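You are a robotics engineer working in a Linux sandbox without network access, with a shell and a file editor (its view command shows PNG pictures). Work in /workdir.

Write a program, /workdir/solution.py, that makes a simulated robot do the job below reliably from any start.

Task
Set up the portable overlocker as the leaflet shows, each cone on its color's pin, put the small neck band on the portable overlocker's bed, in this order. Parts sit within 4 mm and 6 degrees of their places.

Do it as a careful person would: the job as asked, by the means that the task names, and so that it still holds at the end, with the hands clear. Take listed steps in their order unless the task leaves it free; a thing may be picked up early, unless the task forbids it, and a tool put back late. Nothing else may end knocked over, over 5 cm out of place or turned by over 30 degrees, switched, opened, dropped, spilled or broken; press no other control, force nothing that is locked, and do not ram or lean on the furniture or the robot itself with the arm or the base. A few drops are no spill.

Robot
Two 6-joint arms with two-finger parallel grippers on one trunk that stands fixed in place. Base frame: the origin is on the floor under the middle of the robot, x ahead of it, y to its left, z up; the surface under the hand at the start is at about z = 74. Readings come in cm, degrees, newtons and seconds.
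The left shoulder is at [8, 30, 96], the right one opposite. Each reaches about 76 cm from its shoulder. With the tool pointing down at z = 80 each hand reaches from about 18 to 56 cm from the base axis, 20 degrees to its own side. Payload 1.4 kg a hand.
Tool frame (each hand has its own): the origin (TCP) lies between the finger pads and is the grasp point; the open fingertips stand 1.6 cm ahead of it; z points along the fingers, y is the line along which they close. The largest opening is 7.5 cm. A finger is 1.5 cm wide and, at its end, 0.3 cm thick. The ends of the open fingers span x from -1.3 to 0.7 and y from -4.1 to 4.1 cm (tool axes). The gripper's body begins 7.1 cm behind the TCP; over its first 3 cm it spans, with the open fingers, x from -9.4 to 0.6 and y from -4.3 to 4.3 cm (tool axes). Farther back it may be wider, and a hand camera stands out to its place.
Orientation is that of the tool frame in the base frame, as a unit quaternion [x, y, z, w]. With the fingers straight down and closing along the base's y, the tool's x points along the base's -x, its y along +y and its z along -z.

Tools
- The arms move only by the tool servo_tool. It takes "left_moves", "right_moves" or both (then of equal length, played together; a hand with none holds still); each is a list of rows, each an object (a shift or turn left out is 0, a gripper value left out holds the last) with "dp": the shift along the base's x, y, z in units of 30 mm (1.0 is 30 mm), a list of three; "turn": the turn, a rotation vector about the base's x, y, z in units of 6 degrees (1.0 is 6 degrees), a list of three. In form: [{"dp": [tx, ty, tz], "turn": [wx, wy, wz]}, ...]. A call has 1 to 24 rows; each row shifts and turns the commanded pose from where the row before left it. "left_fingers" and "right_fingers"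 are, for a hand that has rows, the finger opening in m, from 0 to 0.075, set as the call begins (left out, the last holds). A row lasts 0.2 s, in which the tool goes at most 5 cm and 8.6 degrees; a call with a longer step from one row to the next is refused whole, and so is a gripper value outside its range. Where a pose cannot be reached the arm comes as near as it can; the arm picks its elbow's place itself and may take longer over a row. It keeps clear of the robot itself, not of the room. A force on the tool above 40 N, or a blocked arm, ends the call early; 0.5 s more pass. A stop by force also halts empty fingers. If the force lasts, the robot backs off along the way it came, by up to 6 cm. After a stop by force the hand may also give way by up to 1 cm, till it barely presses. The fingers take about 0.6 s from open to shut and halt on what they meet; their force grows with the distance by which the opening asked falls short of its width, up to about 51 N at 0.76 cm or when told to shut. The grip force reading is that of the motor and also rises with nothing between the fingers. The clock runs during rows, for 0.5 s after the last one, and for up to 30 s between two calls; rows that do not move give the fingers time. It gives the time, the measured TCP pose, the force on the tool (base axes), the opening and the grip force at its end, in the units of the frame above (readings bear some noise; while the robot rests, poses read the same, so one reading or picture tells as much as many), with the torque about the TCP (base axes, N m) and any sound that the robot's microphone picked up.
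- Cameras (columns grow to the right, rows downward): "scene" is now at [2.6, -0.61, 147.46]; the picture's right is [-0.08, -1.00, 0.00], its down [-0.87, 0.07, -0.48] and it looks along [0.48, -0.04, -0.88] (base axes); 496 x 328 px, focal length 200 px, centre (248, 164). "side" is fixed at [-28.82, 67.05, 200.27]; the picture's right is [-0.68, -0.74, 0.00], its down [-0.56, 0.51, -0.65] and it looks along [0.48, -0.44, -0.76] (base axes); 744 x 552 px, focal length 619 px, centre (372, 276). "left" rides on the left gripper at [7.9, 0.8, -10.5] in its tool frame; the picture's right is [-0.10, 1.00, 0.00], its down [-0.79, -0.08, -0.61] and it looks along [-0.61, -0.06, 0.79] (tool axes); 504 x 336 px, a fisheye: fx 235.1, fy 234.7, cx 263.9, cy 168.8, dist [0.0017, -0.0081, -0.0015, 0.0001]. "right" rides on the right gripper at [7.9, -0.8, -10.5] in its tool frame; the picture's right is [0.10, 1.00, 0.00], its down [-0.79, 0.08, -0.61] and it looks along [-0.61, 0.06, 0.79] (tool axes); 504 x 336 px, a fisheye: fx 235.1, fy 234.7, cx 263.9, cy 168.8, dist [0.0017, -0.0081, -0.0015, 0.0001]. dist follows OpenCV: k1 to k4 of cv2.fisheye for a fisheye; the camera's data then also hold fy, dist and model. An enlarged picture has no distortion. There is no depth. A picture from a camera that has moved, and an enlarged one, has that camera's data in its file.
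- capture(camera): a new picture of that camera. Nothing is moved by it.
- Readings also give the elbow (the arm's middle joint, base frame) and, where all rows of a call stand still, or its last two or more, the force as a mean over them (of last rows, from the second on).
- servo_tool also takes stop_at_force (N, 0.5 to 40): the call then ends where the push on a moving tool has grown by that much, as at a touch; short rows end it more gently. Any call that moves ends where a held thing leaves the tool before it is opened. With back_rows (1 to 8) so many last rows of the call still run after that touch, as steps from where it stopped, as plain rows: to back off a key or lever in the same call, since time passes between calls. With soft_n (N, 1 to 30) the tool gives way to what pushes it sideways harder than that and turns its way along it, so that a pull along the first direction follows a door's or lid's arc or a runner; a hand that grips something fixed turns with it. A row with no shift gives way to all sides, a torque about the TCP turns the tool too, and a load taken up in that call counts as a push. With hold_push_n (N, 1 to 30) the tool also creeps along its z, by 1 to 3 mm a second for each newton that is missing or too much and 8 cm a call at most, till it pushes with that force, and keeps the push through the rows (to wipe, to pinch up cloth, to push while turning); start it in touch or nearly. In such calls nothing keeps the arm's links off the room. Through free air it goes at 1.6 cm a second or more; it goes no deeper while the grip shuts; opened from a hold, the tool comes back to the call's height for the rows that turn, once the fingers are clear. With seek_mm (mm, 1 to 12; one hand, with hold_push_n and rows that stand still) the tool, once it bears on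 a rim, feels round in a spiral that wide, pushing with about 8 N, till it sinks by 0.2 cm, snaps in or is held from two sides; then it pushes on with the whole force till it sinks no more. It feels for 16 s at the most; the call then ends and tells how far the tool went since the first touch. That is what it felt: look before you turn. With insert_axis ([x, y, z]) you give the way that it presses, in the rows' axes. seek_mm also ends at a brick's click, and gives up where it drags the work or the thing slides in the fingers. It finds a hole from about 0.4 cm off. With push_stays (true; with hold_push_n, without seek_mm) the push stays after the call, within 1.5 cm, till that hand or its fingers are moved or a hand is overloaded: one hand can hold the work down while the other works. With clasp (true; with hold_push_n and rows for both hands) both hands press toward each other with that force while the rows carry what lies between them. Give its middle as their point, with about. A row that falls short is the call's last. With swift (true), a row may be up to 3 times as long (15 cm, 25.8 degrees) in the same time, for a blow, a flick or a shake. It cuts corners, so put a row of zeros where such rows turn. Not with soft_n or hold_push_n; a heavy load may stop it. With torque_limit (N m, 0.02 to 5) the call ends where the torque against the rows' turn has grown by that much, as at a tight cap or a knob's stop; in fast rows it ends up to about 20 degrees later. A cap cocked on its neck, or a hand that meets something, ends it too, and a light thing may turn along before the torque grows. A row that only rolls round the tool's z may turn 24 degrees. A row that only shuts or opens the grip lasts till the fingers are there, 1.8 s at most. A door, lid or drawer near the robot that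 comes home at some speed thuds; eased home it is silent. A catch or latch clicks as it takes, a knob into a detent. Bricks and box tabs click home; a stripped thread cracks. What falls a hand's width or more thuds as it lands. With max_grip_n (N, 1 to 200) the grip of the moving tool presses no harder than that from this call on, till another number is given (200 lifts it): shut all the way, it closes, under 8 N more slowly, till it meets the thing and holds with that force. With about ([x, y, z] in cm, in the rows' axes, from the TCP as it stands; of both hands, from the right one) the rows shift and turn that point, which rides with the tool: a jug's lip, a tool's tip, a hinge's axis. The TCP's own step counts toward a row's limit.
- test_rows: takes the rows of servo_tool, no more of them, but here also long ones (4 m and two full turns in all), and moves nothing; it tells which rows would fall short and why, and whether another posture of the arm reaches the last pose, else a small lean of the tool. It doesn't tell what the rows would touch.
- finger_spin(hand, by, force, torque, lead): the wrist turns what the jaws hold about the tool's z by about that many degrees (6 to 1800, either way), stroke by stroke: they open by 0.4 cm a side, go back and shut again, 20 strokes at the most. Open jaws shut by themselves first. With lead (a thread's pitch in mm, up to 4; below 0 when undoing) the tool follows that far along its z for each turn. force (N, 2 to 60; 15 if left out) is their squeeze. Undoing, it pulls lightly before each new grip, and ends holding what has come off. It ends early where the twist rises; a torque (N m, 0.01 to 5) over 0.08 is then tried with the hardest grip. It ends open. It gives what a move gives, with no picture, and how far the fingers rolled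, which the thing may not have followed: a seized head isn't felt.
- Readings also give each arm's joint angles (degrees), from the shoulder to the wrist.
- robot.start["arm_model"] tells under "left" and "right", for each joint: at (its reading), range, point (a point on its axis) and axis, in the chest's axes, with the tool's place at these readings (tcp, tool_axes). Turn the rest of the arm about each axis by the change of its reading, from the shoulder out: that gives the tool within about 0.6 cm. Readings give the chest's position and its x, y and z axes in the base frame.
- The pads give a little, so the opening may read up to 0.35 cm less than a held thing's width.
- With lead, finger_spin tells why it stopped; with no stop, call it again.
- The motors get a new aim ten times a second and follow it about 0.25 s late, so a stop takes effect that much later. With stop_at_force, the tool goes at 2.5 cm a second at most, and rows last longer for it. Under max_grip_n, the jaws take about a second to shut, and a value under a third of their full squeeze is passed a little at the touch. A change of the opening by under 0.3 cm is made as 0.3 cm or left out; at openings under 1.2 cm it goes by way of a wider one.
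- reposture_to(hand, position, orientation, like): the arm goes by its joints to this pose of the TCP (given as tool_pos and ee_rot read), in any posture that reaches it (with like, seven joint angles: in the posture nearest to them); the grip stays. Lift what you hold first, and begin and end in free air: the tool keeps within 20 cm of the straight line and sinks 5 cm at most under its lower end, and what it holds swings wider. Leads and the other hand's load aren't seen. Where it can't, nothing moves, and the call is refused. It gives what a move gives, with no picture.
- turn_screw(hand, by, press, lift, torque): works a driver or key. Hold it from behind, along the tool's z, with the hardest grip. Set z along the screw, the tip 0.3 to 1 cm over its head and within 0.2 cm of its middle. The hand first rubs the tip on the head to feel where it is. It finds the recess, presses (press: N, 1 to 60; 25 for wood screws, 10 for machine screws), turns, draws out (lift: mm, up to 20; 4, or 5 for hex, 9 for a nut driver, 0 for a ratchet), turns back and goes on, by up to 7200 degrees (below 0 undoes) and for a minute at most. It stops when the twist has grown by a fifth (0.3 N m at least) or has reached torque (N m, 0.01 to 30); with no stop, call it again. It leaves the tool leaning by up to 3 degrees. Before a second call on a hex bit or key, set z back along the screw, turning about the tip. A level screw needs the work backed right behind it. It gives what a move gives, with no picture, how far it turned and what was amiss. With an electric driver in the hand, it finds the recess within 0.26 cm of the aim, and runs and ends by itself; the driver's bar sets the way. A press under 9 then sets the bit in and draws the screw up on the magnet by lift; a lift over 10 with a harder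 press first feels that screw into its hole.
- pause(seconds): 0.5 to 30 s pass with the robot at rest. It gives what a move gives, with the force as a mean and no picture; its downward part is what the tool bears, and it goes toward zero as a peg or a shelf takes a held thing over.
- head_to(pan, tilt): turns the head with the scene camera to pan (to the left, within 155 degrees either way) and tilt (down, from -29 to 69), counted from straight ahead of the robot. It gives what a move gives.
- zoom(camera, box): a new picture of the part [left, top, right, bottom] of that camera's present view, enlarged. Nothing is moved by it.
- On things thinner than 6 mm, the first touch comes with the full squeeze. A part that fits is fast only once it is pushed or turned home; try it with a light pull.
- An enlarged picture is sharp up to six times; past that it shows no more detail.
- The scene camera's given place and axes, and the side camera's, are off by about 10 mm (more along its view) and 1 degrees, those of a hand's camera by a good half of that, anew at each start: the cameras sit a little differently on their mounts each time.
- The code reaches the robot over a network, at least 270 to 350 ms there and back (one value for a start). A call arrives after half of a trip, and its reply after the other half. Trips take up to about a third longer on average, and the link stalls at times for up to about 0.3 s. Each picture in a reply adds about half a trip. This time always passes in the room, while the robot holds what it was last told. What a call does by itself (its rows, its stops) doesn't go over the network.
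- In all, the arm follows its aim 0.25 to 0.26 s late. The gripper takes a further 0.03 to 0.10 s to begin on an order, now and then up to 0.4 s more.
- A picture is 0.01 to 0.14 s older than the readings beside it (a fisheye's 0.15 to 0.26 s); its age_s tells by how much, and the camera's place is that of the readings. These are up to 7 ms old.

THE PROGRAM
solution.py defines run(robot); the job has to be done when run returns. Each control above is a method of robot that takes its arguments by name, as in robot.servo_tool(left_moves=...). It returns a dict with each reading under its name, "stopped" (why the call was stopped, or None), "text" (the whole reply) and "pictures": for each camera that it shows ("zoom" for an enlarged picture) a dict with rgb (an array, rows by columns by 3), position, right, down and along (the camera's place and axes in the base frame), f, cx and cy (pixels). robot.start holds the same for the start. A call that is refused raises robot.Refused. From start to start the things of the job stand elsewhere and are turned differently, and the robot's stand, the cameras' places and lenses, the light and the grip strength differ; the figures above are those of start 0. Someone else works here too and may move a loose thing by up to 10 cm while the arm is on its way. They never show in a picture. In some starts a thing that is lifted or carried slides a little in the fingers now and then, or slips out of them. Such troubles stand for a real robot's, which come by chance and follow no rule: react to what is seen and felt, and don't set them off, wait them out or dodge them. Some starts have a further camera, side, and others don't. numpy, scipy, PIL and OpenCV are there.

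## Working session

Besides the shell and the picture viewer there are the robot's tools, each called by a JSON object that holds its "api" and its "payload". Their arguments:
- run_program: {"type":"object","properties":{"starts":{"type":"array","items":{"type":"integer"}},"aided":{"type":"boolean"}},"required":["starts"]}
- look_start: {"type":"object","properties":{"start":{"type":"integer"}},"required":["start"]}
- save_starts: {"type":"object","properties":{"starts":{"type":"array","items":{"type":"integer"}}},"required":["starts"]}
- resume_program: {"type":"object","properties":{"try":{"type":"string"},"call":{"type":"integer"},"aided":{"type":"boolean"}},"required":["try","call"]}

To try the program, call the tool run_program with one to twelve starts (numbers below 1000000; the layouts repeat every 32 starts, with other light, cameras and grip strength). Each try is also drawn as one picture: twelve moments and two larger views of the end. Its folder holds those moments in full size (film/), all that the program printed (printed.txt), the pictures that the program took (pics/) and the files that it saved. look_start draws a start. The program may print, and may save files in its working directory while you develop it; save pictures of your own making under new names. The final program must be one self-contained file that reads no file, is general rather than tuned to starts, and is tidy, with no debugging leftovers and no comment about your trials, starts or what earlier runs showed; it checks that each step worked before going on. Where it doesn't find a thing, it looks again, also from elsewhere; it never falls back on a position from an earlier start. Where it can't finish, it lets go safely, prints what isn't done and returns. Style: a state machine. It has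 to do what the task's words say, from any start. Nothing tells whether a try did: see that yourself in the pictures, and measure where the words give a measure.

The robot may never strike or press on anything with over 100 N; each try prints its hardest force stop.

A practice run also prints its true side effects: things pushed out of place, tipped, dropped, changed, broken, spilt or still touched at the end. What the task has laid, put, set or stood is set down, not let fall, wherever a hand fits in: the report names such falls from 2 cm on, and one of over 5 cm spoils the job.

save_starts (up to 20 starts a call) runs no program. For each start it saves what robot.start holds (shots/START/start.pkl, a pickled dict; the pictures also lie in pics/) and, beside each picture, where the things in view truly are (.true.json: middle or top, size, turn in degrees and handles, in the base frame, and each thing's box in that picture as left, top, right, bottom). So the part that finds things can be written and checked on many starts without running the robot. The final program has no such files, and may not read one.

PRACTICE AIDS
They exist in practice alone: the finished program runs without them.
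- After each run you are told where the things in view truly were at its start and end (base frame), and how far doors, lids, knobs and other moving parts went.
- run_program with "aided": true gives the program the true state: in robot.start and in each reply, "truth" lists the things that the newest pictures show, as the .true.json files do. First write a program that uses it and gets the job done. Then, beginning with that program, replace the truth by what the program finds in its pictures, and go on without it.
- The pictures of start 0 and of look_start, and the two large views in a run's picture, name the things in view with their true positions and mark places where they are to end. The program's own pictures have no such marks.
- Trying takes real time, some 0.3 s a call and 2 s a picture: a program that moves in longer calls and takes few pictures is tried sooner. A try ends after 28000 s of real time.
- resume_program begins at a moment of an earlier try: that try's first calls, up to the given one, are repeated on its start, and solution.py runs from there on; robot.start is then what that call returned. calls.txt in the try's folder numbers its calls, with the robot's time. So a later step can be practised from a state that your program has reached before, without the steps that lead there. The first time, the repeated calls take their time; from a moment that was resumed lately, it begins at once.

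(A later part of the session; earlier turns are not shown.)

```bash
cd /workdir && cat src/k_skills.py src/l_job.py
```

```text
# --------------------------------------------------------------------------- the skills

RETRY_SHIFTS = np.array([(0, 0, 0), (0, 0, 0), (0.18, 0, 0), (-0.18, 0, 0), (0, 0.15, 0), (0, -0.15, 0), (0.35, 0, 0), (-0.35, 0, 0)])
Witness = Enum('Witness', 'HEAD HAND')  # who looks on from a second side: the scene camera or the other hand's


class Hands(Bench):
    """What the arms can do with the parts."""

    def find_close(self, part, arm, doubt, search):
        if self.refit(part, [self.hand_look(arm)], doubt, search) < 0.35:
            if not part.arm:
                self.doubt_place(part)
            raise Setback('the %s is not where it was' % part.name)

    def approach(self, part, arm, grasp, site):
        """Brings the open hand before the part and finds the part from there; tells if it lies as planned."""
        arm.fingers(grasp.opening, max_grip_n=200)
        self.go(arm, site.tool.shifted(site.way))
        before, tilt = part.pose, 7 if part.kind.round else 1.5
        self.find_close(part, arm, spread(0.3, 2) if part.seen_close else spread((0.6, 0.6, 0.4), (tilt, tilt, 3)), True)
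        as_planned = norm(part.middle - before(part.kind.middle)) < 1.2 and norm(before.twist_to(part.pose)[3:]) < 7
        as_planned, part.seen_close = as_planned or part.seen_close, True
        return as_planned

    def close_in(self, part, arm, hold, way):
        """Brings the open hand by sight to its hold, a pose in the part's frame."""
        arm.exit = arm.tool
        if not arm.settle((part.pose @ hold).shifted(0.38 * way)):
            raise Setback('the hand did not get to the %s' % part.name)
        self.find_close(part, arm, spread(0.2, 1.5), False)
        tool = part.pose @ hold
        if part.kind.soft:
            tool = Pose(tool.p + 0.6 * Z, spin_onto(part.pose.R[:, 2], Z) @ tool.R)
        if not arm.settle(tool):
            raise Setback('the hand met something at the %s' % part.name)

    def grip(self, part, arm, grasp, hold):
        """Shuts the fingers on the part, which is then this arm's load; cloth is gathered along the table."""
        if part.kind.soft:
            arm.creep(2.5, 3)
            arm.send([STILL] * 5, 0, hold_push_n=3, insert_axis=[0, 0, -1], max_grip_n=part.kind.squeeze)
            part.pose = (arm.tool @ hold.inv()).shifted(0.5 * Z)
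        else:
            arm.fingers(0, max_grip_n=part.kind.squeeze)
        if not grasp.holds(arm.opening):
            arm.fingers(grasp.opening)
            raise Setback('the grasp missed the %s' % part.name)
        centring = (hold.inv()(part.kind.middle) - arm.tool.local(part.middle))[1] * Y
        part.arm, part.grasp, part.grip = arm, grasp, (arm.tool.inv() @ part.pose).shifted(centring)
        part.ride()

    def release(self, part):
        part.arm.fingers(part.grasp.opening)
        part.arm = part.grasp = part.grip = None

    def lift(self, part, height):
        arm = part.arm
        stopped = arm.glide(arm.tool.shifted(height * Z), 0.8)['stopped']
        part.ride()
        if stopped:
            self.release(part)
            raise Setback('the %s did not come up' % part.name)
        arm.exit = None

    def let_go(self, part, way):
        """Opens the hand and draws it back."""
        arm = part.arm
        self.release(part)
        arm.exit = arm.tool.shifted(way)
        self.withdraw(arm)

    def withdraw(self, arm):
        """Takes the hand out of close quarters, if it is in any."""
        target, arm.exit = arm.exit, None
        stopped = target and arm.glide(target, 1.2)['stopped']
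        if self.load(arm):
            self.load(arm).ride()
        if stopped:
            raise Setback('the %s hand met something as it drew back' % arm.name)

    def see_held(self, part, search=False, from_head=False):
        """Finds with the hand's own camera, and the scene camera if asked, how the part lies in it; cloth is only felt."""
        arm = part.arm
        if arm.opening < SHUT or part.kind.soft and not part.grasp.holds(arm.opening):
            raise Setback('the %s has slipped out' % part.name)
        pictures = [self.hand_look(arm)]
        if part.kind.soft:
            return
        if from_head:
            pictures.append(self.head_look(part.middle))
        for width in (1, 3, 7):
            doubt = turned(spread(width * np.array([0.25, 0.08, 0.25]), width * np.array([1.5, 3, 1.5])), arm.tool.R)
            if self.refit(part, pictures, doubt, search or width > 1) > 0.3:
                return
        raise Setback('the %s is not in the hand as it was' % part.name)

    def watcher(self, part, point):
        """A way to find the held part's foot near the point from two sides, with the other hand's camera."""
        arm, postures, bearings = self.rig.other(part.arm), [], []
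        marks = point + np.outer([0.3, 1.2, 2.2], Z)

        def taste(joints, eyes):
            views = unit(eyes - point)
            alike = sum(ramp(views @ bearing, 0.6, 0.95) for bearing in bearings)
            return 6 * alike + 2 * ramp(views[:, 2], 0.6, 0.95) + np.linalg.norm(eyes - point, axis=1) / 12

        for _ in range(2):
            joints = self.viewpoint(arm, marks, (14, 34), taste, part)
            if joints is not None:
                p, R = arm.true_poses(Posture(arm.side, joints))
                postures.append(joints)
                bearings.append(unit(Pose(p[0], R[0])(arm.mount.p) - point))
        if not postures:
            return lambda: self.see_held(part)

        def watch():
            pictures = [part.arm.picture()] if len(postures) < 2 else []
            for joints in sorted(postures, key=lambda posture: travel(posture, arm.joints)):
                if travel(joints, arm.joints) > 1.5:
                    self.travel_to(arm, joints)
                picture = self.hand_look(arm)
                pictures += [picture, arm.close_up(picture, point + 1.5 * Z, 60)]
            if self.refit(part, pictures, spread(0.4, 1.5), search=True) < 0.3:
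                raise Setback('the %s is not in the hand as it was' % part.name)

        return watch

    @staticmethod
    def tool_for(part, goal, near):
        """The tool pose, close to near in its turn, that puts the held part at the goal."""
        now = near.R @ part.grip.R
        if part.kind.round:
            R = spin_onto(now[:, 2], goal.R[:, 2]) @ now
        else:
            R = max(goal.R @ part.kind.symmetries, key=lambda option: np.trace(option.T @ now))
        return Pose(goal.p, R) @ part.grip.inv()

    def line_up(self, part, goal):
        """Takes the held part to the goal in short steps; as long as the joints keep sliding, they steer it finely."""
        arm, height = part.arm, part.pose.p[2] - goal.p[2]
        for left in np.linspace(height, 0, int(np.clip(height / 0.28, 1, 4)) + 1)[1:]:
            miss = (part.pose.p - goal.p) * (X + Y)
            target = goal.shifted(left * Z + unit(miss) * min(0.4 * norm(miss), 0.08))
            stopped = arm.glide(self.tool_for(part, target, arm.tool), stop_at_force=GUARD)['stopped']
            part.ride()
            if stopped:
                raise Setback('the %s did not get over its place' % part.name)

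    def lower(self, part, goal, push):
        """Lowers the held part till it rests; tells how far over the goal that is."""
        arm = part.arm
        arm.exit = arm.exit or arm.tool
        arm.creep(part.pose.p[2] - goal.p[2] + 0.6, push)
        part.ride()
        return part.pose.p[2] - goal.p[2]

    def put_down(self, part, goal):
        """Lowers the held part onto a level top."""
        self.line_up(part, goal.shifted(1.5 * Z))
        if self.lower(part, goal.shifted(-0.5 * Z), 2) > 1.6:
            raise Setback('the %s meets something on its way down' % part.name)

    def insert(self, part, step, goal):
        """Lines the held part up over its guide and lowers it to its seat; where it meets the rim, it tries again."""
        arm, mouth = part.arm, goal.shifted(step.mouth * Z)
        if step.witness is Witness.HAND:
            look = self.watcher(part, mouth.p)
        else:
            look = partial(self.see_held, part, from_head=step.witness is Witness.HEAD)
        sight_line = upright(0 * Z, heading(part.pose.p - arm.tool(arm.mount.p)))
        for attempt, shift in enumerate(sight_line(RETRY_SHIFTS)):
            if attempt or step.witness:
                look()
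            for _ in range(3):
                self.line_up(part, mouth.shifted(shift + 1.2 * Z))
                look()
                if norm((part.pose.p - mouth.p - shift)[:2]) < 0.4 and part.pose.tilt < 2.5:
                    break
            self.line_up(part, mouth.shifted(shift + 0.3 * Z))
            for push in (2, 5, 9):
                height = self.lower(part, goal, push)
                if height < step.drop + 0.4:
                    return
                if height > step.mouth - 0.6:
                    break
            self.lift(part, step.mouth + 2 - height)
        raise Setback('the %s does not go in' % part.name)


# --------------------------------------------------------------------------- the job

class Step:
    """A part of this kind goes to its seat, a pose in the machine's frame.

    It meets its guide mouth above the seat, and is let go at most drop above the seat.
    A witness helps where the hand's own camera cannot tell well enough where the part is.
    """

    def __init__(self, name, kind, seat, mouth, drop=0.0, witness=None):
        self.name, self.kind, self.seat = name, kind, seat
        self.mouth, self.drop, self.witness = mouth, drop, witness
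        self.part, self.setbacks = None, 0

    def seats(self, part, goal):
        """Whether the part, as it was last seen, sits at the goal."""
        miss = goal.local(part.middle) - part.kind.middle
        turn = max(part.pose.tilt, 0 if part.kind.round else abs(wrap(part.pose.yaw - goal.yaw, 180)))
        if part.kind.soft:
            return norm(miss[:2]) < 1.8 and abs(miss[2]) < 1.5 and turn < 20
        return norm(miss[:2]) < 0.45 + 0.03 * part.kind.middle[2] and abs(miss[2]) < 0.6 and turn < 6


def leaflet():
    """The stages of the job in their order; within a stage the order is free."""
    holder = holder_kind()
    return [
        [Step('bed extension', extension_kind(), upright((-13.1, -17, BASE_TOP), 90), 1.4, 1.4, Witness.HEAD)],
        [Step('trim catcher', catcher_kind(), Pose((*TRAY, 1.2)), 1.05, witness=Witness.HEAD)],
        [Step('cone holder', holder, Pose((x, 0, PLATE_TOP)), 7.5) for x in PINS.values()],
        [Step(colour + ' cone', cone_kind(colour), Pose((x, 0, 3.9)), 7.1) for colour, x in PINS.items()],
        [Step('thread tree', tree_kind(), Pose((0, 0, PLATE_TOP)), 3.2, witness=Witness.HAND)],
        [Step('neck band', band_kind(), upright((-11, -17, BED_TOP), 90), 3.0)]]


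State = Enum('State', 'START SURVEY CALIBRATE PLAN SEARCH APPROACH GRASP CARRY SEAT SET_DOWN HAND_OVER CHECK '
                      'RECOVER PUT_AWAY GIVE_UP END')
SETBACKS_A_STEP = 10


class Job:
    """The state machine; each state has a method that does its work and returns the next state."""

    def __init__(self, robot):
        self.robot, self.stages = robot, leaflet()
        self.steps = [step for stage in self.stages for step in stage]
        self.hands = Hands(robot, [Part(step.name, step.kind) for step in self.steps])
        self.arms = self.hands.rig.arms
        self.step, self.part, self.leg, self.hold = self.steps[0], None, None, None
        self.setbacks_in_hand = 0

    def run(self):
        state = State.START
        while state is not State.END:
            try:
                state = getattr(self, state.name.lower())()
            except (Setback, self.robot.Refused) as trouble:
                print('setback:', trouble)
                self.step.setbacks += 1
                state = State.RECOVER if self.step.setbacks < SETBACKS_A_STEP + 5 else State.END
        undone = [step.name for step in self.steps if not step.part]
        print('not done: ' + ', '.join(undone) if undone else 'all done')

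    @property
    def goal(self):
        return self.hands.machine.pose @ self.step.seat

    @property
    def held(self):
        return next((part for part in self.hands.parts if part.arm), None)

    def start(self):
        for arm in self.arms:
            self.hands.unfold(arm)
        return State.SURVEY

    def survey(self):
        if not self.hands.machine:
            pan, tilt = HEAD_POSES[self.step.setbacks % len(HEAD_POSES)]
            self.hands.rig.call('head_to', pan=pan, tilt=tilt)
        for arm in self.arms:
            self.hands.park(arm)
        self.hands.survey()
        if all(step.part for step in self.steps):
            return State.END
        return State.PLAN if all(arm.calibrated for arm in self.arms) else State.CALIBRATE

    def calibrate(self):
        for arm in self.arms[::-1]:
            if not arm.calibrated:
                self.hands.calibrate(arm)
                self.hands.park(arm)
        return State.PLAN

    def plan(self):
        """Chooses the next step of the present stage, a part for it, and the first leg of its way."""
        hands = self.hands
        steps = next(todo for stage in self.stages for todo in [[step for step in stage if not step.part]] if todo)
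        busy = [self.held] if self.held else [part for part in hands.parts if part.seen_close and part.pose and not part.seat]
        for hands.heaps_yield, self.step in product((False, True), steps):
            parts = [part for part in busy or hands.parts if part.kind is self.step.kind and part.pose and not part.seat]
            for self.part in sorted(parts, key=lambda part: -part.pose.p[0]):
                self.leg = self.planner().plan(hands.table_stops(self.part), hands.air_stops(self.part))
                if self.leg:
                    return State.CARRY if self.part.arm else State.APPROACH
        for self.step, self.part in product(steps, hands.parts):
            if self.part.kind is self.step.kind and not self.part.pose and not busy:
                return State.SEARCH
        self.step = steps[0]
        raise Setback('no way to bring the %s to its place' % self.step.name)

    def planner(self):
        part, step = self.part, self.step
        held = part.arm and Hold(part.arm, part.grasp.at(part.grip.inv()), None, 0.0)
        return Planner(self.arms, part.kind, part.pose, self.goal.shifted(step.drop * Z), step.mouth - step.drop + 1,
                       self.hands.scenery(part), held)

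    def search(self):
        if not self.hands.search(self.part):
            self.step.setbacks += 3
            raise Setback('the %s is nowhere to be seen' % self.part.name)
        return State.PLAN

    def approach(self):
        hands, part, leg = self.hands, self.part, self.leg
        hands.park(hands.rig.other(leg.arm))
        self.hold = part.pose.inv() @ leg.pick.tool
        as_planned = hands.approach(part, leg.arm, leg.grasp, leg.pick)
        return State.CHECK if self.step.seats(part, self.goal) else State.GRASP if as_planned else State.PLAN

    def grasp(self):
        hands, part, leg = self.hands, self.part, self.leg
        hands.close_in(part, leg.arm, self.hold, leg.pick.way)
        hands.grip(part, leg.arm, leg.grasp, self.hold)
        self.setbacks_in_hand = 0
        hands.lift(part, part.kind.lift)
        hands.see_held(part, search=True)
        return State.CARRY

    def carry(self):
        hands, part, leg = self.hands, self.part, self.leg
        hands.park(hands.rig.other(leg.arm))
        rise = self.step.mouth - self.step.drop + 2 if leg.final else 0 if leg.taker else part.kind.lift
        hands.go(leg.arm, hands.tool_for(part, leg.target.shifted(rise * Z), leg.place.tool))
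        hands.see_held(part, search=True)
        if leg.final:
            return State.SEAT
        self.step.setbacks += 1
        return State.HAND_OVER if leg.taker else State.SET_DOWN

    def seat(self):
        if self.part.kind.soft:
            self.hands.put_down(self.part, self.goal)
        else:
            self.hands.insert(self.part, self.step, self.goal)
        self.hands.let_go(self.part, self.leg.place.way)
        self.part.pose = self.part.pose.shifted(-self.step.drop * Z)
        return State.CHECK

    def check(self):
        """Looks whether the part sits in its seat, and in doubt looks again from elsewhere."""
        hands, part, goal = self.hands, self.part, self.goal
        part.seen_close, part.score = False, 0.0
        doubt = spread((1, 1, 0.2), (2, 2, 6)) if part.kind.soft else spread((0.25, 0.25, 0.4), 2)
        picture = hands.hand_look(self.leg.arm)
        for width in (1, 2, 4):
            pictures = [picture, hands.head_look(part.middle)] if picture else []
            if pictures and hands.refit(part, pictures, width ** 2 * doubt, True) > 0.3 and self.step.seats(part, goal):
                self.step.part, part.seat, part.pose = part, self.step.seat, goal
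                return State.SURVEY
            picture = width < 4 and hands.look_at(part.pose(part.kind.skin[:12]), (20, 36), without=part)
        raise Setback('the %s does not sit in its place' % part.name)

    def set_down(self):
        self.hands.put_down(self.part, self.leg.target)
        self.hands.let_go(self.part, self.leg.place.way)
        self.part.score = 0.0
        return State.SURVEY

    def hand_over(self):
        hands, part, giver, taker = self.hands, self.part, self.leg.arm, self.leg.taker
        hold, opening = self.leg.target.inv() @ taker.site.tool, part.grasp.opening
        if not part.kind.round and (part.pose.R.T @ self.leg.target.R)[0, 0] < 0:
            hold = Pose(R=spin(180 * Z)) @ hold
        part.seen_close = False
        hands.approach(part, taker.arm, taker.grasp, taker.site)
        hands.close_in(part, taker.arm, hold, taker.site.way)
        hands.grip(part, taker.arm, taker.grasp, hold)
        giver.fingers(opening)
        giver.exit, taker.arm.exit = giver.tool.shifted(self.leg.place.way), None
        hands.withdraw(giver)
        hands.see_held(part, search=True)
        hands.park(giver)
        return State.PLAN

    def recover(self):
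        """Takes stock after a setback: a part that fell is lost, and one that keeps making trouble is put away."""
        if self.held and self.held.arm.opening < SHUT:
            self.held.lose()
        for arm in sorted(self.arms, key=lambda arm: self.hands.load(arm) is not None):
            self.hands.withdraw(arm)
        if self.leg:
            self.leg.grasp.cost += 0.3
        self.setbacks_in_hand += 1
        spent = self.step.setbacks >= SETBACKS_A_STEP
        if self.held and (spent or self.setbacks_in_hand > 1) and self.step.setbacks < SETBACKS_A_STEP + 2:
            return State.PUT_AWAY
        return State.GIVE_UP if spent else State.SURVEY

    def put_away(self):
        """Sets the held part down on the table, or back into its stand, so that it can be taken anew."""
        hands, part = self.hands, self.held
        self.part = part
        hands.park(hands.rig.other(part.arm))
        in_stand = [hands.block.pose] if part.kind.stand else []
        for stop in in_stand + sorted(hands.table_stops(part), key=lambda stop: stop.tilt // 10):
            planner = self.planner()
            site = best_site(part.arm, part.kind, planner.held.grasp, stop, part.kind.lift,
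                             [body for body in planner.obstacles if body is not hands.block or stop not in in_stand])
            if site:
                hands.go(part.arm, site.tool.shifted(part.kind.lift * Z))
                if stop in in_stand:
                    hands.insert(part, self.step, stop)
                else:
                    hands.put_down(part, stop)
                hands.let_go(part, site.way)
                part.score = 0.0
                return State.RECOVER
        raise Setback('no place to put the %s down' % part.name)

    def give_up(self):
        """Lowers what is still held till it rests, lets go, and takes the arms away."""
        part = self.held
        if part:
            part.arm.creep(min(part.pose(part.kind.skin)[:, 2]) - TABLE_TOP, 2)
            self.hands.let_go(part, APPROACH * unit(Z - part.arm.tool.R[:, 2]))
        for arm in self.arms:
            self.hands.park(arm)
        return State.END


def run(robot):
    Job(robot).run()
```

{"api": "run_program", "payload": {"starts": [16,25,22,4], "aided": true}}

```text
start 16: the program ran to its end; ended at 1113 s after 647 calls; force stops 0; side effects: none; picture: runs/027_start16/film.png
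truly, at the start (base frame, cm): cone holder middle [28.1, 33.5, 76.5], turned 89.0 degrees; thread cone middle [52.0, 24.3, 80.4], turned 89.0 degrees; cone holder middle [28.0, 24.9, 76.5], turned 89.0 degrees; thread cone middle [47.3, 35.5, 80.4], turned 49.0 degrees; cone holder middle [35.1, 38.1, 76.2], turned 60.0 degrees; thread cone middle [63.4, 39.0, 76.3], turned 128.0 degrees; cone holder middle [35.0, 24.8, 76.5], turned 89.0 degrees; thread cone middle [43.0, 24.5, 80.4], turned 89.0 degrees; thread tree middle [52.4, -41.4, 89.0], turned -2.0 degrees; bed extension middle [52.8, -26.5, 78.4], turned -92.0 degrees; trim catcher middle [52.6, -34.7, 76.8], turned -2.0 degrees; small neck band middle [31.5, -29.3, 74.2], its own corners [[28.0, -37.2, 74.1], [34.6, -37.3, 74.1], [34.9, -37.2, 74.2], [28.3, -37.2, 74.3]], 55% lying open; portable overlocker's bed top [31.5, -1.8, 83.5], turned -1.0 degrees; cone board middle [40.5, 29.0, 75.1], turned -91.0 degrees; fittings board middle [52.6, -33.7, 76.0], turned -92.0 degrees; grey cardigan middle [54.5, 50.9, 76.8], its own corners (two of the hem, then the upper outer ends) [[55.3, 58.3, 74.3], [61.5, 43.0, 74.3], [54.4, 45.4, 74.5], [48.8, 51.1, 74.2]], the middle of its top edge [60.3, 53.6, 74.2], 16% lying open
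truly, at the end (base frame, cm): cone holder middle [37.7, 15.1, 79.2], turned 57.0 degrees; thread cone middle [30.7, 15.2, 83.5], turned 69.0 degrees; cone holder middle [30.7, 15.2, 79.2], turned 79.0 degrees; thread cone middle [37.8, 15.1, 83.5], turned 21.0 degrees; cone holder middle [48.1, 14.8, 79.2], turned 14.0 degrees; thread cone middle [48.3, 14.8, 83.5], turned 33.0 degrees; cone holder middle [55.1, 14.6, 79.2], turned 74.0 degrees; thread cone middle [55.1, 14.5, 83.5], turned 74.0 degrees; thread tree middle [43.2, 15.0, 91.7], turned -1.0 degrees; bed extension middle [29.5, -1.7, 79.8], turned -1.0 degrees; trim catcher middle [51.9, -14.9, 77.2], turned -1.0 degrees; small neck band middle [34.1, -29.5, 74.2], its own corners [[30.5, -37.4, 74.1], [37.1, -37.5, 74.1], [37.4, -37.4, 74.2], [30.7, -37.4, 74.3]], 57% lying open; portable overlocker's bed top [31.5, -1.8, 83.5], turned -1.0 degrees
setback: the trim catcher is not where it was
setback: the thread tree is not in the hand as it was
setback: the grasp missed the neck band
setback: the grasp missed the neck band
setback: the grasp missed the neck band
setback: the grasp missed the neck band
setback: the grasp missed the neck band
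not done: neck band
real 697s, cpu 83s, 647 calls

start 25: the program ran to its end; ended at 785 s after 418 calls; force stops 0; side effects: none; picture: runs/027_start25/film.png
truly, at the start (base frame, cm): cone holder middle [32.5, 27.8, 76.5], turned 90.0 degrees; thread cone middle [69.5, 19.0, 76.3], turned 89.0 degrees; cone holder middle [32.5, 19.2, 76.5], turned 90.0 degrees; thread cone middle [47.5, 28.0, 80.4], turned 90.0 degrees; cone holder middle [42.7, 36.8, 75.7], turned -168.0 degrees; thread cone middle [59.4, 29.0, 80.4], turned 63.0 degrees; cone holder middle [39.5, 19.2, 76.5], turned 90.0 degrees; thread cone middle [47.5, 19.0, 80.4], turned 90.0 degrees; thread tree middle [55.2, -45.0, 89.0], turned -4.0 degrees; bed extension middle [56.2, -30.0, 78.4], turned -94.0 degrees; trim catcher middle [55.6, -38.2, 76.8], turned -4.0 degrees; small neck band middle [36.5, -34.3, 74.2], its own corners [[33.0, -42.2, 74.1], [39.6, -42.3, 74.1], [39.9, -42.2, 74.2], [33.3, -42.2, 74.3]], 55% lying open; portable overlocker's bed top [36.7, -8.3, 83.5], turned 0.0 degrees; cone board middle [45.0, 23.5, 75.1], turned -90.0 degrees; grey cardigan middle [59.5, 45.9, 76.8], its own corners (two of the hem, then the upper outer ends) [[60.3, 53.3, 74.3], [66.5, 38.0, 74.3], [59.4, 40.4, 74.5], [53.8, 46.1, 74.2]], the middle of its top edge [65.3, 48.6, 74.2], 16% lying open; orange shorts middle [57.5, -59.5, 78.2], its own corners (two of the hem, then the upper outer ends) [[52.7, -56.7, 74.1], [56.1, -65.1, 74.1], [61.3, -61.9, 74.4], [61.2, -57.0, 74.1]], the middle of its top edge [64.9, -57.5, 74.2], 19% lying open
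truly, at the end (base frame, cm): cone holder middle [42.5, 8.7, 79.2], turned 70.0 degrees; thread cone middle [69.5, 19.0, 76.3], turned 89.0 degrees; cone holder middle [34.5, -12.1, 85.3], turned -42.0 degrees; thread cone middle [47.6, 26.6, 80.4], turned 90.0 degrees; cone holder middle [59.9, 8.6, 79.2], turned 161.0 degrees; thread cone middle [59.1, 28.2, 80.4], turned 67.0 degrees; cone holder middle [52.9, 8.6, 79.2], turned 85.0 degrees; thread cone middle [47.9, 17.4, 80.4], turned 94.0 degrees; thread tree middle [55.2, -45.0, 89.0], turned -4.0 degrees; bed extension middle [34.6, -8.3, 79.8], turned 0.0 degrees; trim catcher middle [57.4, -21.0, 77.2], turned 0.0 degrees; small neck band middle [36.5, -34.3, 74.2], its own corners [[33.0, -42.2, 74.1], [39.6, -42.3, 74.1], [39.9, -42.2, 74.2], [33.3, -42.2, 74.3]], 55% lying open; portable overlocker's bed top [36.7, -8.3, 83.5], turned 0.0 degrees
setback: the left arm did not arrive
setback: the cone holder does not go in
setback: the cone holder has slipped out
setback: no way to bring the cone holder to its place
not done: cone holder, blue cone, green cone, red cone, yellow cone, thread tree, neck band
real 555s, cpu 65s, 418 calls

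start 22: the program ran to its end; ended at 509 s after 327 calls; force stops 0; side effects: none; picture: runs/027_start22/film.png
truly, at the start (base frame, cm): cone holder middle [22.5, 57.8, 76.5], turned 90.0 degrees; thread cone middle [46.5, 49.0, 80.4], turned 90.0 degrees; cone holder middle [22.5, 49.2, 76.5], turned 90.0 degrees; thread cone middle [37.9, 60.7, 80.4], turned -158.0 degrees; cone holder middle [25.3, 66.8, 75.7], turned 100.0 degrees; thread cone middle [49.2, 57.5, 80.4], turned -125.0 degrees; cone holder middle [29.5, 49.2, 76.5], turned 90.0 degrees; thread cone middle [37.5, 49.0, 80.4], turned 90.0 degrees; thread tree middle [45.4, -16.9, 89.0], turned -1.0 degrees; bed extension middle [45.8, -1.9, 78.4], turned -91.0 degrees; trim catcher middle [45.6, -10.1, 76.8], turned -1.0 degrees; small neck band middle [26.5, -4.3, 74.2], its own corners [[23.0, -12.2, 74.1], [29.6, -12.3, 74.1], [29.9, -12.2, 74.2], [23.3, -12.2, 74.3]], 55% lying open; portable overlocker's bed top [26.7, 21.7, 83.5], turned 0.0 degrees; orange shorts middle [47.5, -29.5, 78.2], its own corners (two of the hem, then the upper outer ends) [[42.7, -26.7, 74.1], [46.1, -35.1, 74.1], [51.3, -31.9, 74.4], [51.2, -27.0, 74.1]], the middle of its top edge [54.9, -27.5, 74.2], 19% lying open; cone board middle [35.0, 53.5, 75.1], turned -90.0 degrees; fittings board middle [45.6, -9.1, 76.0], turned -91.0 degrees
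truly, at the end (base frame, cm): cone holder middle [22.5, 57.8, 76.5], turned 90.0 degrees; thread cone middle [46.5, 49.0, 80.4], turned 90.0 degrees; cone holder middle [22.5, 49.2, 76.5], turned 90.0 degrees; thread cone middle [37.9, 60.7, 80.4], turned -158.0 degrees; cone holder middle [25.3, 66.8, 75.7], turned 100.0 degrees; thread cone middle [49.2, 57.5, 80.4], turned -125.0 degrees; cone holder middle [29.5, 49.2, 76.5], turned 90.0 degrees; thread cone middle [37.5, 49.0, 80.4], turned 90.0 degrees; thread tree middle [45.4, -17.1, 89.0], turned -2.0 degrees; bed extension middle [24.6, 21.7, 79.8], turned 0.0 degrees; trim catcher middle [28.8, -19.9, 76.0], turned -88.0 degrees; small neck band middle [26.5, -4.3, 74.2], its own corners [[23.0, -12.2, 74.1], [29.6, -12.3, 74.1], [29.9, -12.2, 74.2], [23.3, -12.2, 74.3]], 55% lying open; portable overlocker's bed top [26.7, 21.7, 83.5], turned 0.0 degrees
setback: the trim catcher does not go in
setback: the trim catcher does not go in
setback: the trim catcher meets something on its way down
setback: the trim catcher meets something on its way down
setback: the trim catcher meets something on its way down
setback: the trim catcher meets something on its way down
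not done: trim catcher, cone holder, cone holder, cone holder, cone holder, blue cone, green cone, red cone, yellow cone, thread tree, neck band
real 325s, cpu 51s, 327 calls

start 4: the program ran to its end; ended at 814 s after 603 calls; force stops 0; side effects: none; picture: runs/027_start4/film.png
truly, at the start (base frame, cm): cone holder middle [22.5, 17.8, 76.5], turned 90.0 degrees; thread cone middle [55.5, 18.6, 79.6], turned 91.0 degrees; cone holder middle [22.5, 9.2, 76.5], turned 90.0 degrees; thread cone middle [38.6, 17.6, 80.4], turned -33.0 degrees; cone holder middle [30.5, 23.1, 76.2], turned 5.0 degrees; thread cone middle [46.5, 18.0, 80.4], turned 90.0 degrees; cone holder middle [29.5, 9.2, 76.5], turned 90.0 degrees; thread cone middle [37.5, 9.0, 80.4], turned 90.0 degrees; thread tree middle [45.9, -55.3, 89.0], turned -3.0 degrees; bed extension middle [46.8, -40.4, 78.4], turned -93.0 degrees; trim catcher middle [49.9, -48.2, 76.8], turned -10.0 degrees; small neck band middle [26.5, -44.3, 74.2], its own corners [[23.0, -52.2, 74.1], [29.6, -52.3, 74.1], [29.9, -52.2, 74.2], [23.3, -52.2, 74.3]], 55% lying open; portable overlocker's bed top [26.7, -18.3, 83.5], turned 0.0 degrees; grey cardigan middle [49.5, 35.9, 76.8], its own corners (two of the hem, then the upper outer ends) [[50.3, 43.3, 74.3], [56.5, 28.0, 74.3], [49.4, 30.4, 74.5], [43.8, 36.1, 74.2]], the middle of its top edge [55.3, 38.6, 74.2], 16% lying open; fittings board middle [46.4, -47.6, 76.0], turned -93.0 degrees; cone board middle [35.0, 13.5, 75.1], turned -90.0 degrees
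truly, at the end (base frame, cm): cone holder middle [22.5, 17.8, 76.5], turned 90.0 degrees; thread cone middle [55.5, 18.6, 79.6], turned 91.0 degrees; cone holder middle [22.5, 9.2, 76.5], turned 90.0 degrees; thread cone middle [38.6, 17.6, 80.4], turned -33.0 degrees; cone holder middle [30.5, 23.1, 76.2], turned 5.0 degrees; thread cone middle [46.5, 18.0, 80.4], turned 90.0 degrees; cone holder middle [29.5, 9.2, 76.5], turned 90.0 degrees; thread cone middle [37.5, 9.0, 80.4], turned 90.0 degrees; thread tree middle [45.9, -55.3, 89.0], turned -3.0 degrees; bed extension middle [24.6, -18.2, 79.8], turned 0.0 degrees; trim catcher middle [47.2, -31.1, 77.7], turned 0.0 degrees; small neck band middle [26.5, -44.3, 74.2], its own corners [[23.0, -52.2, 74.1], [29.6, -52.3, 74.1], [29.9, -52.2, 74.2], [23.3, -52.2, 74.3]], 55% lying open; portable overlocker's bed top [26.7, -18.3, 83.5], turned 0.0 degrees
setback: the trim catcher does not go in
setback: the trim catcher does not go in
setback: the trim catcher does not go in
setback: the trim catcher does not go in
setback: the trim catcher does not go in
setback: no place to put the trim catcher down
setback: no place to put the trim catcher down
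not done: trim catcher, cone holder, cone holder, cone holder, cone holder, blue cone, green cone, red cone, yellow cone, thread tree, neck band
real 560s, cpu 56s, 603 calls
```

```bash
cd /workdir && cat src/i_robot.py src/j_bench.py
```

```text
# --------------------------------------------------------------------------- driving the robot

STILL = {'dp': [0, 0, 0]}
MAX_ROWS = 24
GUARD = 25  # N; a force that the joints' friction does not feign
CREEP = 0.32  # cm a row
PANORAMA_SCALE = 3


def row_of(twist):
    return {'dp': [float(v) / 3 for v in twist[:3]], 'turn': [float(v) / 6 for v in twist[3:]]}


def exposed_like(whole, tile):
    """The pixels of an enlarged picture, made as bright as they are in the whole one."""
    rgb, scale = np.asarray(tile['rgb'], np.float32), tile['f'] / whole.f[0]
    warp = np.c_[scale * np.eye(2), np.array([tile['cx'], tile['cy']]) - 0.5 - scale * whole.c]
    model = cv2.warpAffine(whole.image, warp, rgb.shape[1::-1], borderMode=cv2.BORDER_REPLICATE)
    wanted, present = (cv2.GaussianBlur(image.mean(2), (0, 0), 25) + 1 for image in (model, rgb))
    return np.clip(rgb * (wanted / present)[..., None], 0, 255).astype(np.uint8)


class Arm(Reach):
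    """An arm with its gripper and camera."""

    def __init__(self, rig, name, side):
        super().__init__(side)
        self.rig, self.name, self.joints = rig, name, None
        self.note(rig.robot.start)
        self.mount = self.given_mount = self.reading.inv() @ Picture(rig.robot.start['pictures'][name]).given
        self.white, self.calibrated = None, False
        self.exit = None  # the pose to which the hand draws back from close quarters

    def note(self, reply):
        """Takes over the readings; what was learnt of the last posture fades as the arm leaves it."""
        turn = Rotation.from_quat(reply[self.name + '_ee_rot']).as_matrix()
        self.reading = Pose(reply[self.name + '_tool_pos'], turn)
        self.opening, self.force = reply[self.name + '_opening'], np.array(reply[self.name + '_force'])
        before, self.joints = self.joints, joints_for(self.side, self.reading.p, self.reading.R)[0][0]
        if before is not None and norm(self.joints - before) > 0.15:
            fading = np.ones(len(self.errors))
            fading[-6:] = 0.9 * np.exp(-norm(self.joints - before) / 40)
            self.errors = self.errors * fading
            self.doubt = self.doubt * np.outer(fading, fading) + np.diag(1 - fading ** 2)

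    @property
    def modes(self):
        return Posture(self.side, self.joints).error_modes()[0]

    @property
    def tool(self):
        return self.reading.moved(self.modes @ self.errors)

    def bodies(self):
        """The hand, and the links with the camera, where they are now."""
        centres, radii = self.balls(self.joints, self.opening)
        chosen = np.r_[:len(LINK_RADII), -5:0]
        return [Body(hand_shapes(round(self.opening, 1)), self.tool), Body([Balls(centres[0, chosen], radii[chosen])])]

    def send(self, rows, opening=None, **options):
        if opening is not None:
            options[self.name + '_fingers'] = float(np.clip(opening, 0, MAX_OPENING)) / 100
        return self.rig.call('servo_tool', **{self.name + '_moves': rows}, **options)

    def fingers(self, opening, **options):
        return self.send([STILL] * 3, opening, **options)

    def follow(self, path, speed):
        """Runs along joint waypoints at about speed cm a row, slower at ends and bends; tells if the hand arrived."""
        fine = np.vstack([a + np.outer(np.arange(50) / 50, b - a) for a, b in zip(path, path[1:])] + [path[-1]])
        posture = Posture(self.side, fine)
        turns = np.linalg.norm(spin_of(posture.R[1:] @ posture.R[:-1].transpose(0, 2, 1)), axis=1)
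        steps = np.maximum(np.linalg.norm(np.diff(posture.p, axis=0), axis=1), turns / 2) / speed
        done = np.cumsum(steps) - steps / 2
        legs = np.diff(posture.p[::50], axis=0)
        bends = [done[50 * k] for k in range(1, len(legs)) if angle_between(legs[k - 1], legs[k]) > 40]
        steps = steps / np.clip(np.sqrt(np.abs(done[:, None] - [0, *bends, steps.sum()]).min(1) / 1.5), 0.35, 1)
        clock = np.r_[0, np.cumsum(steps)]
        ticks = np.linspace(0, clock[-1], int(clock[-1]) + 2)[1:]
        posture = Posture(self.side, np.array([np.interp(ticks, clock, column) for column in fine.T]).T)
        poses = [Pose(p, R) for p, R in zip(posture.p, posture.R)]
        for batch in np.array_split(np.arange(len(poses)), -(-len(poses) // MAX_ROWS)):
            stops = [self.reading] + [poses[k] for k in batch]
            reply = self.send([row_of(a.twist_to(b)) for a, b in zip(stops, stops[1:])])
            miss = self.reading.twist_to(stops[-1])
            if reply['stopped'] or norm(miss[:3]) > 1.5 or norm(miss[3:]) > 4:
                return False
        return True

    def twist_to(self, target):
        """The change of the reading that brings the true tool to the target."""
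        posture = Posture(self.side, self.joints_to(target.p[None], target.R[None])[0])
        return self.reading.twist_to(Pose(posture.p[0], posture.R[0]))

    def glide(self, target, speed=1.5, **options):
        """Goes straight to the target at speed cm a row."""
        twist = self.twist_to(target)
        count = min(int(max(norm(twist[:3]), norm(twist[3:]) / 2.5) / speed) + 1, MAX_ROWS)
        return self.send([row_of(twist / count)] * count, **options)

    def settle(self, target):
        """Glides to the target, and again while the hand lies off; tells if it got there."""
        for _ in range(3):
            if self.glide(target, stop_at_force=GUARD)['stopped']:
                return False
            if norm(self.tool.p - target.p) < 0.2:
                break
        return norm(self.tool.p - target.p) < 0.7

    def creep(self, depth, push):
        """Sinks by about depth, or till the hand bears on something with this push."""
        count = int(max(depth, 0) / CREEP) + 3
        for rows in np.array_split(np.arange(count), -(-count // MAX_ROWS)):
            self.send([STILL] * len(rows), hold_push_n=push, insert_axis=[0, 0, -1])

    def picture(self):
        picture = Picture(self.rig.call('capture', camera=self.name)['pictures'][self.name], self.white)
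        picture.blockers = [self.bodies()[0], *self.rig.other(self).bodies()]
        self.place(picture)
        return picture

    def close_up(self, picture, point, half):
        """An enlargement round a point of the picture that was just taken."""
        centre = np.clip(picture.project(point), half, np.array(picture.free.shape[::-1]) - half)
        enlarged = Picture(self.rig.enlarged(self.name, centre - half, 2 * half), picture.white)
        enlarged.blockers = list(picture.blockers)
        self.place(enlarged)
        return enlarged

    def place(self, picture):
        """Gives a picture that was taken in the present posture its true place."""
        picture.pose = (picture.given @ self.given_mount.inv()).moved(self.modes @ self.errors) @ self.mount
        picture.blockers[0] = self.bodies()[0]

    def find_mount(self, picture):
        """Finds from the fingers' outline where the camera truly sits; tells how well that fitted."""
        picture.pose, blockers, picture.blockers = self.given_mount, picture.blockers, []
        fit = fit_pose(Body(finger_edges(self.opening)), [picture], spread(0.55, 0.4), pivot=self.given_mount.p)
        picture.blockers = blockers
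        return fit.quality, fit.pose.inv() @ self.given_mount

    def learn(self, picture, landmark, others):
        """Corrects the error modes by how a body of known place lies in the hand's picture."""
        modes, tool = self.modes, self.tool
        doubt = modes @ self.doubt @ modes.T
        unsure = np.trace(doubt[:3, :3]) > 0.15 or np.trace(doubt[3:, 3:]) > 0.8
        fit = fit_pose(landmark, [picture], doubt, others, tool.p, search=unsure)
        if fit.quality < 0.3 or fit.agreed < (45 if unsure else 25):
            return fit
        twist = tool.twist_to(landmark.pose @ fit.pose.inv() @ tool)
        link = self.doubt @ modes.T
        self.errors = self.errors + link @ np.linalg.solve(doubt, twist)
        self.doubt = self.doubt - link @ fit.information @ np.linalg.solve(np.eye(6) + doubt @ fit.information, link.T)
        self.place(picture)
        return fit


class Rig:
    """The robot's arms and its scene camera."""

    def __init__(self, robot):
        self.robot = robot
        self.arms = [Arm(self, 'left', 1), Arm(self, 'right', -1)]
        self.askew = Pose()  # the scene camera's true pose in its given one
        self.view = None  # its last whole picture

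    def other(self, arm):
        return self.arms[arm is self.arms[0]]

    def call(self, control, **arguments):
        reply = getattr(self.robot, control)(**arguments)
        if 'left_tool_pos' in reply:
            for arm in self.arms:
                arm.note(reply)
        return reply

    def enlarged(self, camera, corner, size):
        return self.call('zoom', camera=camera, box=[float(v) for v in np.r_[corner, corner + size]])['pictures']['zoom']

    def place(self, picture):
        """Gives a picture of the scene camera its true place, and the arms that stand in its way."""
        picture.pose = picture.given @ self.askew
        picture.blockers = [body for arm in self.arms for body in arm.bodies()]
        return picture

    def close_up(self, point):
        """The scene camera's sharpest picture round a point."""
        size = np.array(self.view.free.shape[::-1])
        corner = np.clip(self.view.project(point) - size / 12, 0, size * 5 / 6)
        return self.place(Picture(self.enlarged('scene', corner, size / 6)))

    def panorama(self, points):
        """One sharp picture of the scene camera that holds these points, put together from enlarged ones."""
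        whole = self.view = self.place(Picture(self.call('capture', camera='scene')['pictures']['scene']))
        pixels, size = whole.project(points), np.array(whole.free.shape[::-1])
        low, high = np.clip(pixels.min(0), 0, size), np.clip(pixels.max(0), 0, size)
        tile = size / PANORAMA_SCALE
        counts = np.clip(np.ceil((high - low) / tile - 0.1), 1, PANORAMA_SCALE).astype(int)
        corner = np.clip((low + high - counts * tile) / 2, 0, size - counts * tile)
        tiles = [[self.enlarged('scene', corner + tile * (column, row), tile) for column in range(counts[0])]
                 for row in range(counts[1])]
        rgb = np.vstack([np.hstack([exposed_like(whole, t) for t in row]) for row in tiles])
        return self.place(Picture({**tiles[0][0], 'rgb': rgb}))


# --------------------------------------------------------------------------- what is known of the bench

PARKED = np.array([0, -20, 61, 69, 0, 0.0])
HEAD_POSES = ((0, 55), (20, 50), (-20, 50))
SURE = 0.6  # the likeness from which on a sighting is trusted
FIELD = [(x, y, z) for x, z in ((17, TABLE_TOP), (80, TABLE_TOP), (66, TABLE_TOP + 29)) for y in (-80, 80)]


class Setback(Exception):
    """A step did not work as planned."""


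class Part:
    """A thing of the job: loose, in an arm's hand at its grip, or in its seat on the machine."""

    def __init__(self, name, kind):
        self.name, self.kind, self.pose = name, kind, None
        self.arm = self.grasp = self.grip = self.seat = None
        self.score, self.seen_close, self.last_pose = 0.0, False, None

    def lose(self):
        self.last_pose = self.pose or self.last_pose
        self.pose = self.arm = self.grasp = self.grip = self.seat = None

    @property
    def body(self):
        return self.kind.body.at(self.pose)

    @property
    def middle(self):
        return self.pose(self.kind.middle)

    def ride(self):
        """Moves the part to where the hand has it now."""
        self.pose = self.arm.tool @ self.grip


class Bench:
    """The table with all on it, as the cameras show it."""

    def __init__(self, robot, parts):
        self.rig, self.parts = Rig(robot), parts
        self.machine = self.table = self.block = None
        self.heaps, self.low_heaps, self.spots = [], [], None
        self.room = Body([Box((0, 130), (-130, 130), (60, TABLE_TOP)), Box((-9, 15.5), (-45, 45), (60, 84)),
                          Lathe(-5.5, 0, [(4.5, 80), (4.5, 160)])])
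        self.generator = np.random.default_rng(0)
        self.heaps_yield = False
        self.mistakes = []  # kinds and places of faint sightings that a close look did not bear out

    def things(self, without=None):
        """The parts and the tree's block."""
        bodies = [part.body for part in self.parts if part.pose and part is not without]
        in_block = self.block and without and without.pose and norm(without.pose.p[:2] - self.block.pose.p[:2]) < 1.5
        return bodies + ([self.block] if self.block and not in_block else [])

    def scenery(self, without=None):
        heaps = self.low_heaps if self.heaps_yield else self.heaps
        return [self.room, *([self.machine] if self.machine else []), *self.things(without), *heaps]

    def obstacles(self, arm, without=None):
        other = self.rig.other(arm)
        return self.scenery(without) + [other.body(other.joints, other.opening)]

    def load(self, arm):
        return next((part for part in self.parts if part.arm is arm), None)

    # ----- moving through free space

    def travel_to(self, arm, joints, speed=3.2):
        """Takes the arm round all obstacles to a posture."""
        held = self.load(arm)
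        course = Course(arm, arm.joints, joints, arm.opening, self.obstacles(arm, held), held and held.grip(held.kind.skin))
        path = course.find() if course.end_gaps[1] > -0.3 else None
        if path is None:
            raise Setback('no free way for the %s arm' % arm.name)
        arrived = arm.follow(path, speed)
        if held:
            held.ride()
        if not arrived:
            raise Setback('the %s arm did not arrive' % arm.name)

    def go(self, arm, tool):
        joints, room = arm.joints_to(tool.p[None], tool.R[None])
        if room[0] < -1:
            raise Setback('out of reach of the %s arm' % arm.name)
        self.travel_to(arm, joints[0])

    def unfold(self, arm):
        """Draws the hand back and up before anything is known of the table."""
        arm.fingers(3.0)
        foot = arm_base(arm.side) * [1, 1, 0]
        arm.glide(Pose(foot + 24 * unit((arm.tool.p - foot) * [1, 1, 0]) + max(arm.tool.p[2], 91) * Z, arm.tool.R), 2.5)
        arm.glide(arm.tool.shifted(12 * Z), 2.5)
        if not arm.follow([arm.joints, np.r_[arm.joints[0], PARKED[1:]], PARKED], 3.2):
            raise Setback('the %s arm did not get clear of the table' % arm.name)

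    def park(self, arm):
        if travel(arm.joints, PARKED) > 3:
            self.travel_to(arm, PARKED)

    # ----- the scene camera

    def survey(self):
        """Finds the machine, the loose parts and what else is on the table."""
        picture = self.rig.panorama(FIELD)
        self.locate_machine(picture)
        if self.table is None:
            self.table = table_in(picture)
            (_, far), (right, left) = self.table
            self.room = Body(self.room.shapes + [Box((-60, 130), (right - 30, right), (0, 200)),
                                                 Box((30, 130), (left + 5, left + 30), (0, 200)),
                                                 Box((far, far + 30), (-130, 130), (0, 200)),
                                                 Box((far - 25, far), (-130, 130), (119, 200))])
        for part in self.parts:
            if part.pose and not part.seat and not part.arm:
                score, pose = sight(picture, part.kind, part.pose, [self.machine, *self.things(part)])
                part.seen_close = False
                if score < max(0.65 * part.score, 0.3):
                    part.lose()
                elif norm(pose(part.kind.middle) - part.middle) > 0.8:
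                    part.pose = pose
        self.locate_lost(picture)
        area = self.unexplained(picture)
        blobs = clutter_in(picture, self.table, area)
        self.heaps, self.low_heaps = ([heap_over(picture, pixels, slope) for pixels in blobs] for slope in (2.2, 0.5))
        self.spots = bare_spots(picture, self.table, area)
        return picture

    def locate_machine(self, picture):
        """Finds the machine; the first time, its standing level on the table tells how the camera sits."""
        body = self.machine or Body(machine_shapes())
        fit = self.machine and fit_pose(body, [picture], spread(0.3, 0.4), self.things(), body.pose(MACHINE_MIDDLE), False)
        if not fit or fit.quality < 0.6:
            fit = find_machine(picture, body)
            if not fit or fit.quality < 0.45:
                raise Setback('the overlocker is not in sight')
            fit = fit_pose(body.at(fit.pose), [picture], spread(0.7, 1), pivot=fit.pose(MACHINE_MIDDLE), search=False)
        level = upright(np.r_[fit.pose(MACHINE_MIDDLE)[:2], TABLE_TOP + MACHINE_MIDDLE[2]], fit.pose.yaw) @ Pose(-MACHINE_MIDDLE)
        if not self.machine:
            picture.pose = level @ fit.pose.inv() @ picture.pose
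            self.rig.askew = picture.given.inv() @ picture.pose
        if not self.machine or norm(level.p - body.pose.p) > 0.4 or abs(wrap(level.yaw - body.pose.yaw)) > 0.8:
            self.machine = body.at(level)
        for part in self.parts:
            if part.seat:
                part.pose = self.machine.pose @ part.seat

    def head_look(self, point):
        """A close-up of the scene camera, placed by the machine in it as far as that shows."""
        picture = self.rig.close_up(point)
        fit = fit_pose(self.machine, [picture], spread(0.1, 0.15), self.things(), point, False)
        if fit.quality > 0.4:
            picture.pose = self.machine.pose @ fit.pose.inv() @ picture.pose
        return picture

    def unexplained(self, picture):
        return ~np.any([picture.silhouette(body, 3) for body in [self.machine, *self.things(), *picture.blockers]], axis=0)

    def locate_lost(self, picture):
        """Searches the picture for the parts whose places are not known."""
        for kind in dict.fromkeys(part.kind for part in self.parts if not part.pose):
            lost = [part for part in self.parts if part.kind is kind and not part.pose]
            found = sightings(picture, kind, self.table, self.unexplained(picture), [self.machine, *self.things()], len(lost))
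            for score, pose in found:
                taken = [part.middle for part in self.parts if part.pose]
                taken += [place for other, place in self.mistakes if other is kind and score < SURE]
                if lost and score > 0.33 and all(norm(pose(kind.middle) - place) > 3 for place in taken):
                    part = lost.pop()
                    part.pose, part.score, part.seen_close = pose, score, False
                    if kind.stand and pose.tilt < 10:
                        self.block = Body(kind.stand, pose)

    def doubt_place(self, part):
        """Forgets where a part was thought to be, after a close look did not show it there."""
        if part.score < SURE:
            self.mistakes.append((part.kind, part.middle))
        part.lose()

    # ----- the hands' cameras

    def viewpoint(self, arm, points, distances, taste=None, without=None):
        """A posture from which the arm's camera sees the points from such a distance, or None."""
        draw, count = self.generator, 2000
        R = about(2, draw.uniform(-130, 130, count)) @ about(1, -draw.uniform(0, 85, count)) @ POINTING_DOWN
        R = R @ about(2, draw.normal(0, 20, count))
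        eyes = points.mean(0) - draw.uniform(*distances, (count, 1)) * (R @ arm.mount.R @ unit([0, -0.33, 1]))
        joints, room = arm.joints_to(eyes - R @ arm.mount.p, R)
        eyes, joints = eyes[room > 10], joints[room > 10]
        costs = travel(joints, arm.joints) / 60 + (joints[:, 4] / 80) ** 2 + (taste(joints, eyes) if taste else 0)
        best, order = (np.inf, None), np.argsort(costs)[:300]
        if len(order):
            order = order[arm.clearance(joints[order], arm.opening, self.obstacles(arm)) >= FAR - 0.01]
        blockers = self.obstacles(arm, without)[1:]
        for k in order[:60]:
            if costs[k] < best[0]:
                hidden = np.any([body.hides(points, eyes[k]) for body in blockers], axis=0).mean()
                if hidden < 0.7 and costs[k] + 5 * hidden < best[0]:
                    best = costs[k] + 5 * hidden, joints[k]
        return best[1]

    def hand_look(self, arm):
        """A picture of the hand's camera, placed by the machine in it as far as that shows."""
        picture, held = arm.picture(), self.load(arm)
        arm.learn(picture, self.machine, self.things())
        if held:
            held.ride()
        return picture

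    def look_at(self, points, distances, taste=None, without=None):
        """A picture of the points from a free hand that is brought there for it, or None."""
        for arm in sorted(self.rig.arms, key=lambda arm: -arm.side * points[:, 1].mean()):
            if not self.load(arm):
                self.park(self.rig.other(arm))
                joints = self.viewpoint(arm, points, distances, taste, without)
                if joints is not None:
                    self.travel_to(arm, joints)
                    return self.hand_look(arm)
        return None

    def search(self, part):
        """Looks down on the table piece by piece, from where the part was last; tells if it turned up."""
        lost = [other for other in self.parts if other.kind is part.kind and not other.pose]
        start = part.last_pose.p if part.last_pose else self.machine.pose.p + 20 * X
        rows = np.arange(self.table[0, 0] + 9, self.table[0, 0] + 50, 17)
        spots = np.array(list(product(rows, np.linspace(*self.table[1] + [12, -12], 6), [TABLE_TOP + 3])))
        for spot in sorted(spots, key=lambda spot: norm(spot - start)):
            points = spot + 6 * np.array([X, Y, -X, -Y])
            picture = self.look_at(points, (28, 42), lambda joints, eyes: -4 * unit(eyes - spot)[:, 2])
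            if picture:
                self.locate_lost(picture)
            if any(other.pose for other in lost):
                return True
        return False

    def calibrate(self, arm):
        """Finds the camera's mount and colour cast, then the arm's errors, from a few views of the machine."""
        marks = self.machine.pose([(x, 0, PLATE_TOP + 1) for x in (-12.2, -5.2, 5.2)] + [(-7, y, BED_TOP + 1) for y in (-10, -22)])

        def novelty(joints, eyes):
            modes = Posture(arm.side, joints).error_modes()
            return -0.5 * np.log(np.einsum('nij,jk,nik->n', modes, arm.doubt, modes)) + 3 * ramp(eyes[:, 2], 112, 100)

        mounts, whites, good = [], [], 0
        arm.fingers(3.0)
        for view in range(9):
            joints = self.viewpoint(arm, marks, (30, 44 + 3 * view), novelty)
            if joints is None:
                continue
            self.travel_to(arm, joints)
            picture = arm.picture()
            whites.append(picture.white)
            if len(mounts) < 3:
                mounts.append(arm.find_mount(picture))
                arm.mount = max(mounts, key=lambda m: m[0])[1]
                arm.place(picture)
            good += arm.learn(picture, self.machine, self.things()).quality > 0.5
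            if good == 4:
                arm.white, arm.calibrated = np.median(whites, 0), True
                return
        raise Setback('the %s camera does not find the machine' % arm.name)

    def refit(self, part, pictures, covariance, search=False):
        """Fits a part to the pictures; tells how well its outline agreed."""
        if part.kind.round:
            flat = turned(np.diag([1, 1, 1, 1, 1, 0.01]), part.pose.R)
            covariance = flat @ covariance @ flat
        fit = fit_pose(part.body, pictures, covariance, [self.machine, *self.things(part)], part.middle, search)
        if fit.quality > 0.25:
            part.pose = fit.pose
            if part.arm:
                part.grip = part.arm.tool.inv() @ part.pose
        return fit.quality

    def table_stops(self, part):
        """Poses in which the part may be put down on bare table near where it is."""
        (points, room), kind, chosen = self.spots, part.kind, []
        needed = np.hypot(*np.sort(np.ptp(kind.skin, axis=0))[1:] / 2) + 1.5
        distance = np.linalg.norm(points - part.middle, axis=1) + 3 * np.abs(points[:, 0] - 35)
        for point in points[np.argsort(distance)][room[np.argsort(distance)] > needed]:
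            if len(chosen) < 4 and all(norm(point - other) > 7 for other in chosen):
                chosen.append(point)
        return [Pose(point + rest.p - R @ kind.middle * [1, 1, 0], R)
                for point in chosen for rest in kind.rests[bool(kind.stand):] for R in kind.turnings(rest, 30)]

    def air_stops(self, part):
        """Poses in free air between the arms, where one may hand the part to the other."""
        kind, stops = part.kind, []
        for x, y, R in product((27, 34), (-20, -8, 4, 16), kind.turnings(kind.rests[0], 30)):
            pose = Pose((x, y, TABLE_TOP + 23) - R @ kind.middle, R)
            gaps = np.full(len(kind.skin), FAR)
            for body in self.scenery(part):
                body.limit(pose(kind.skin), gaps)
            if gaps.min() >= FAR:
                stops.append(pose)
        return stops
```

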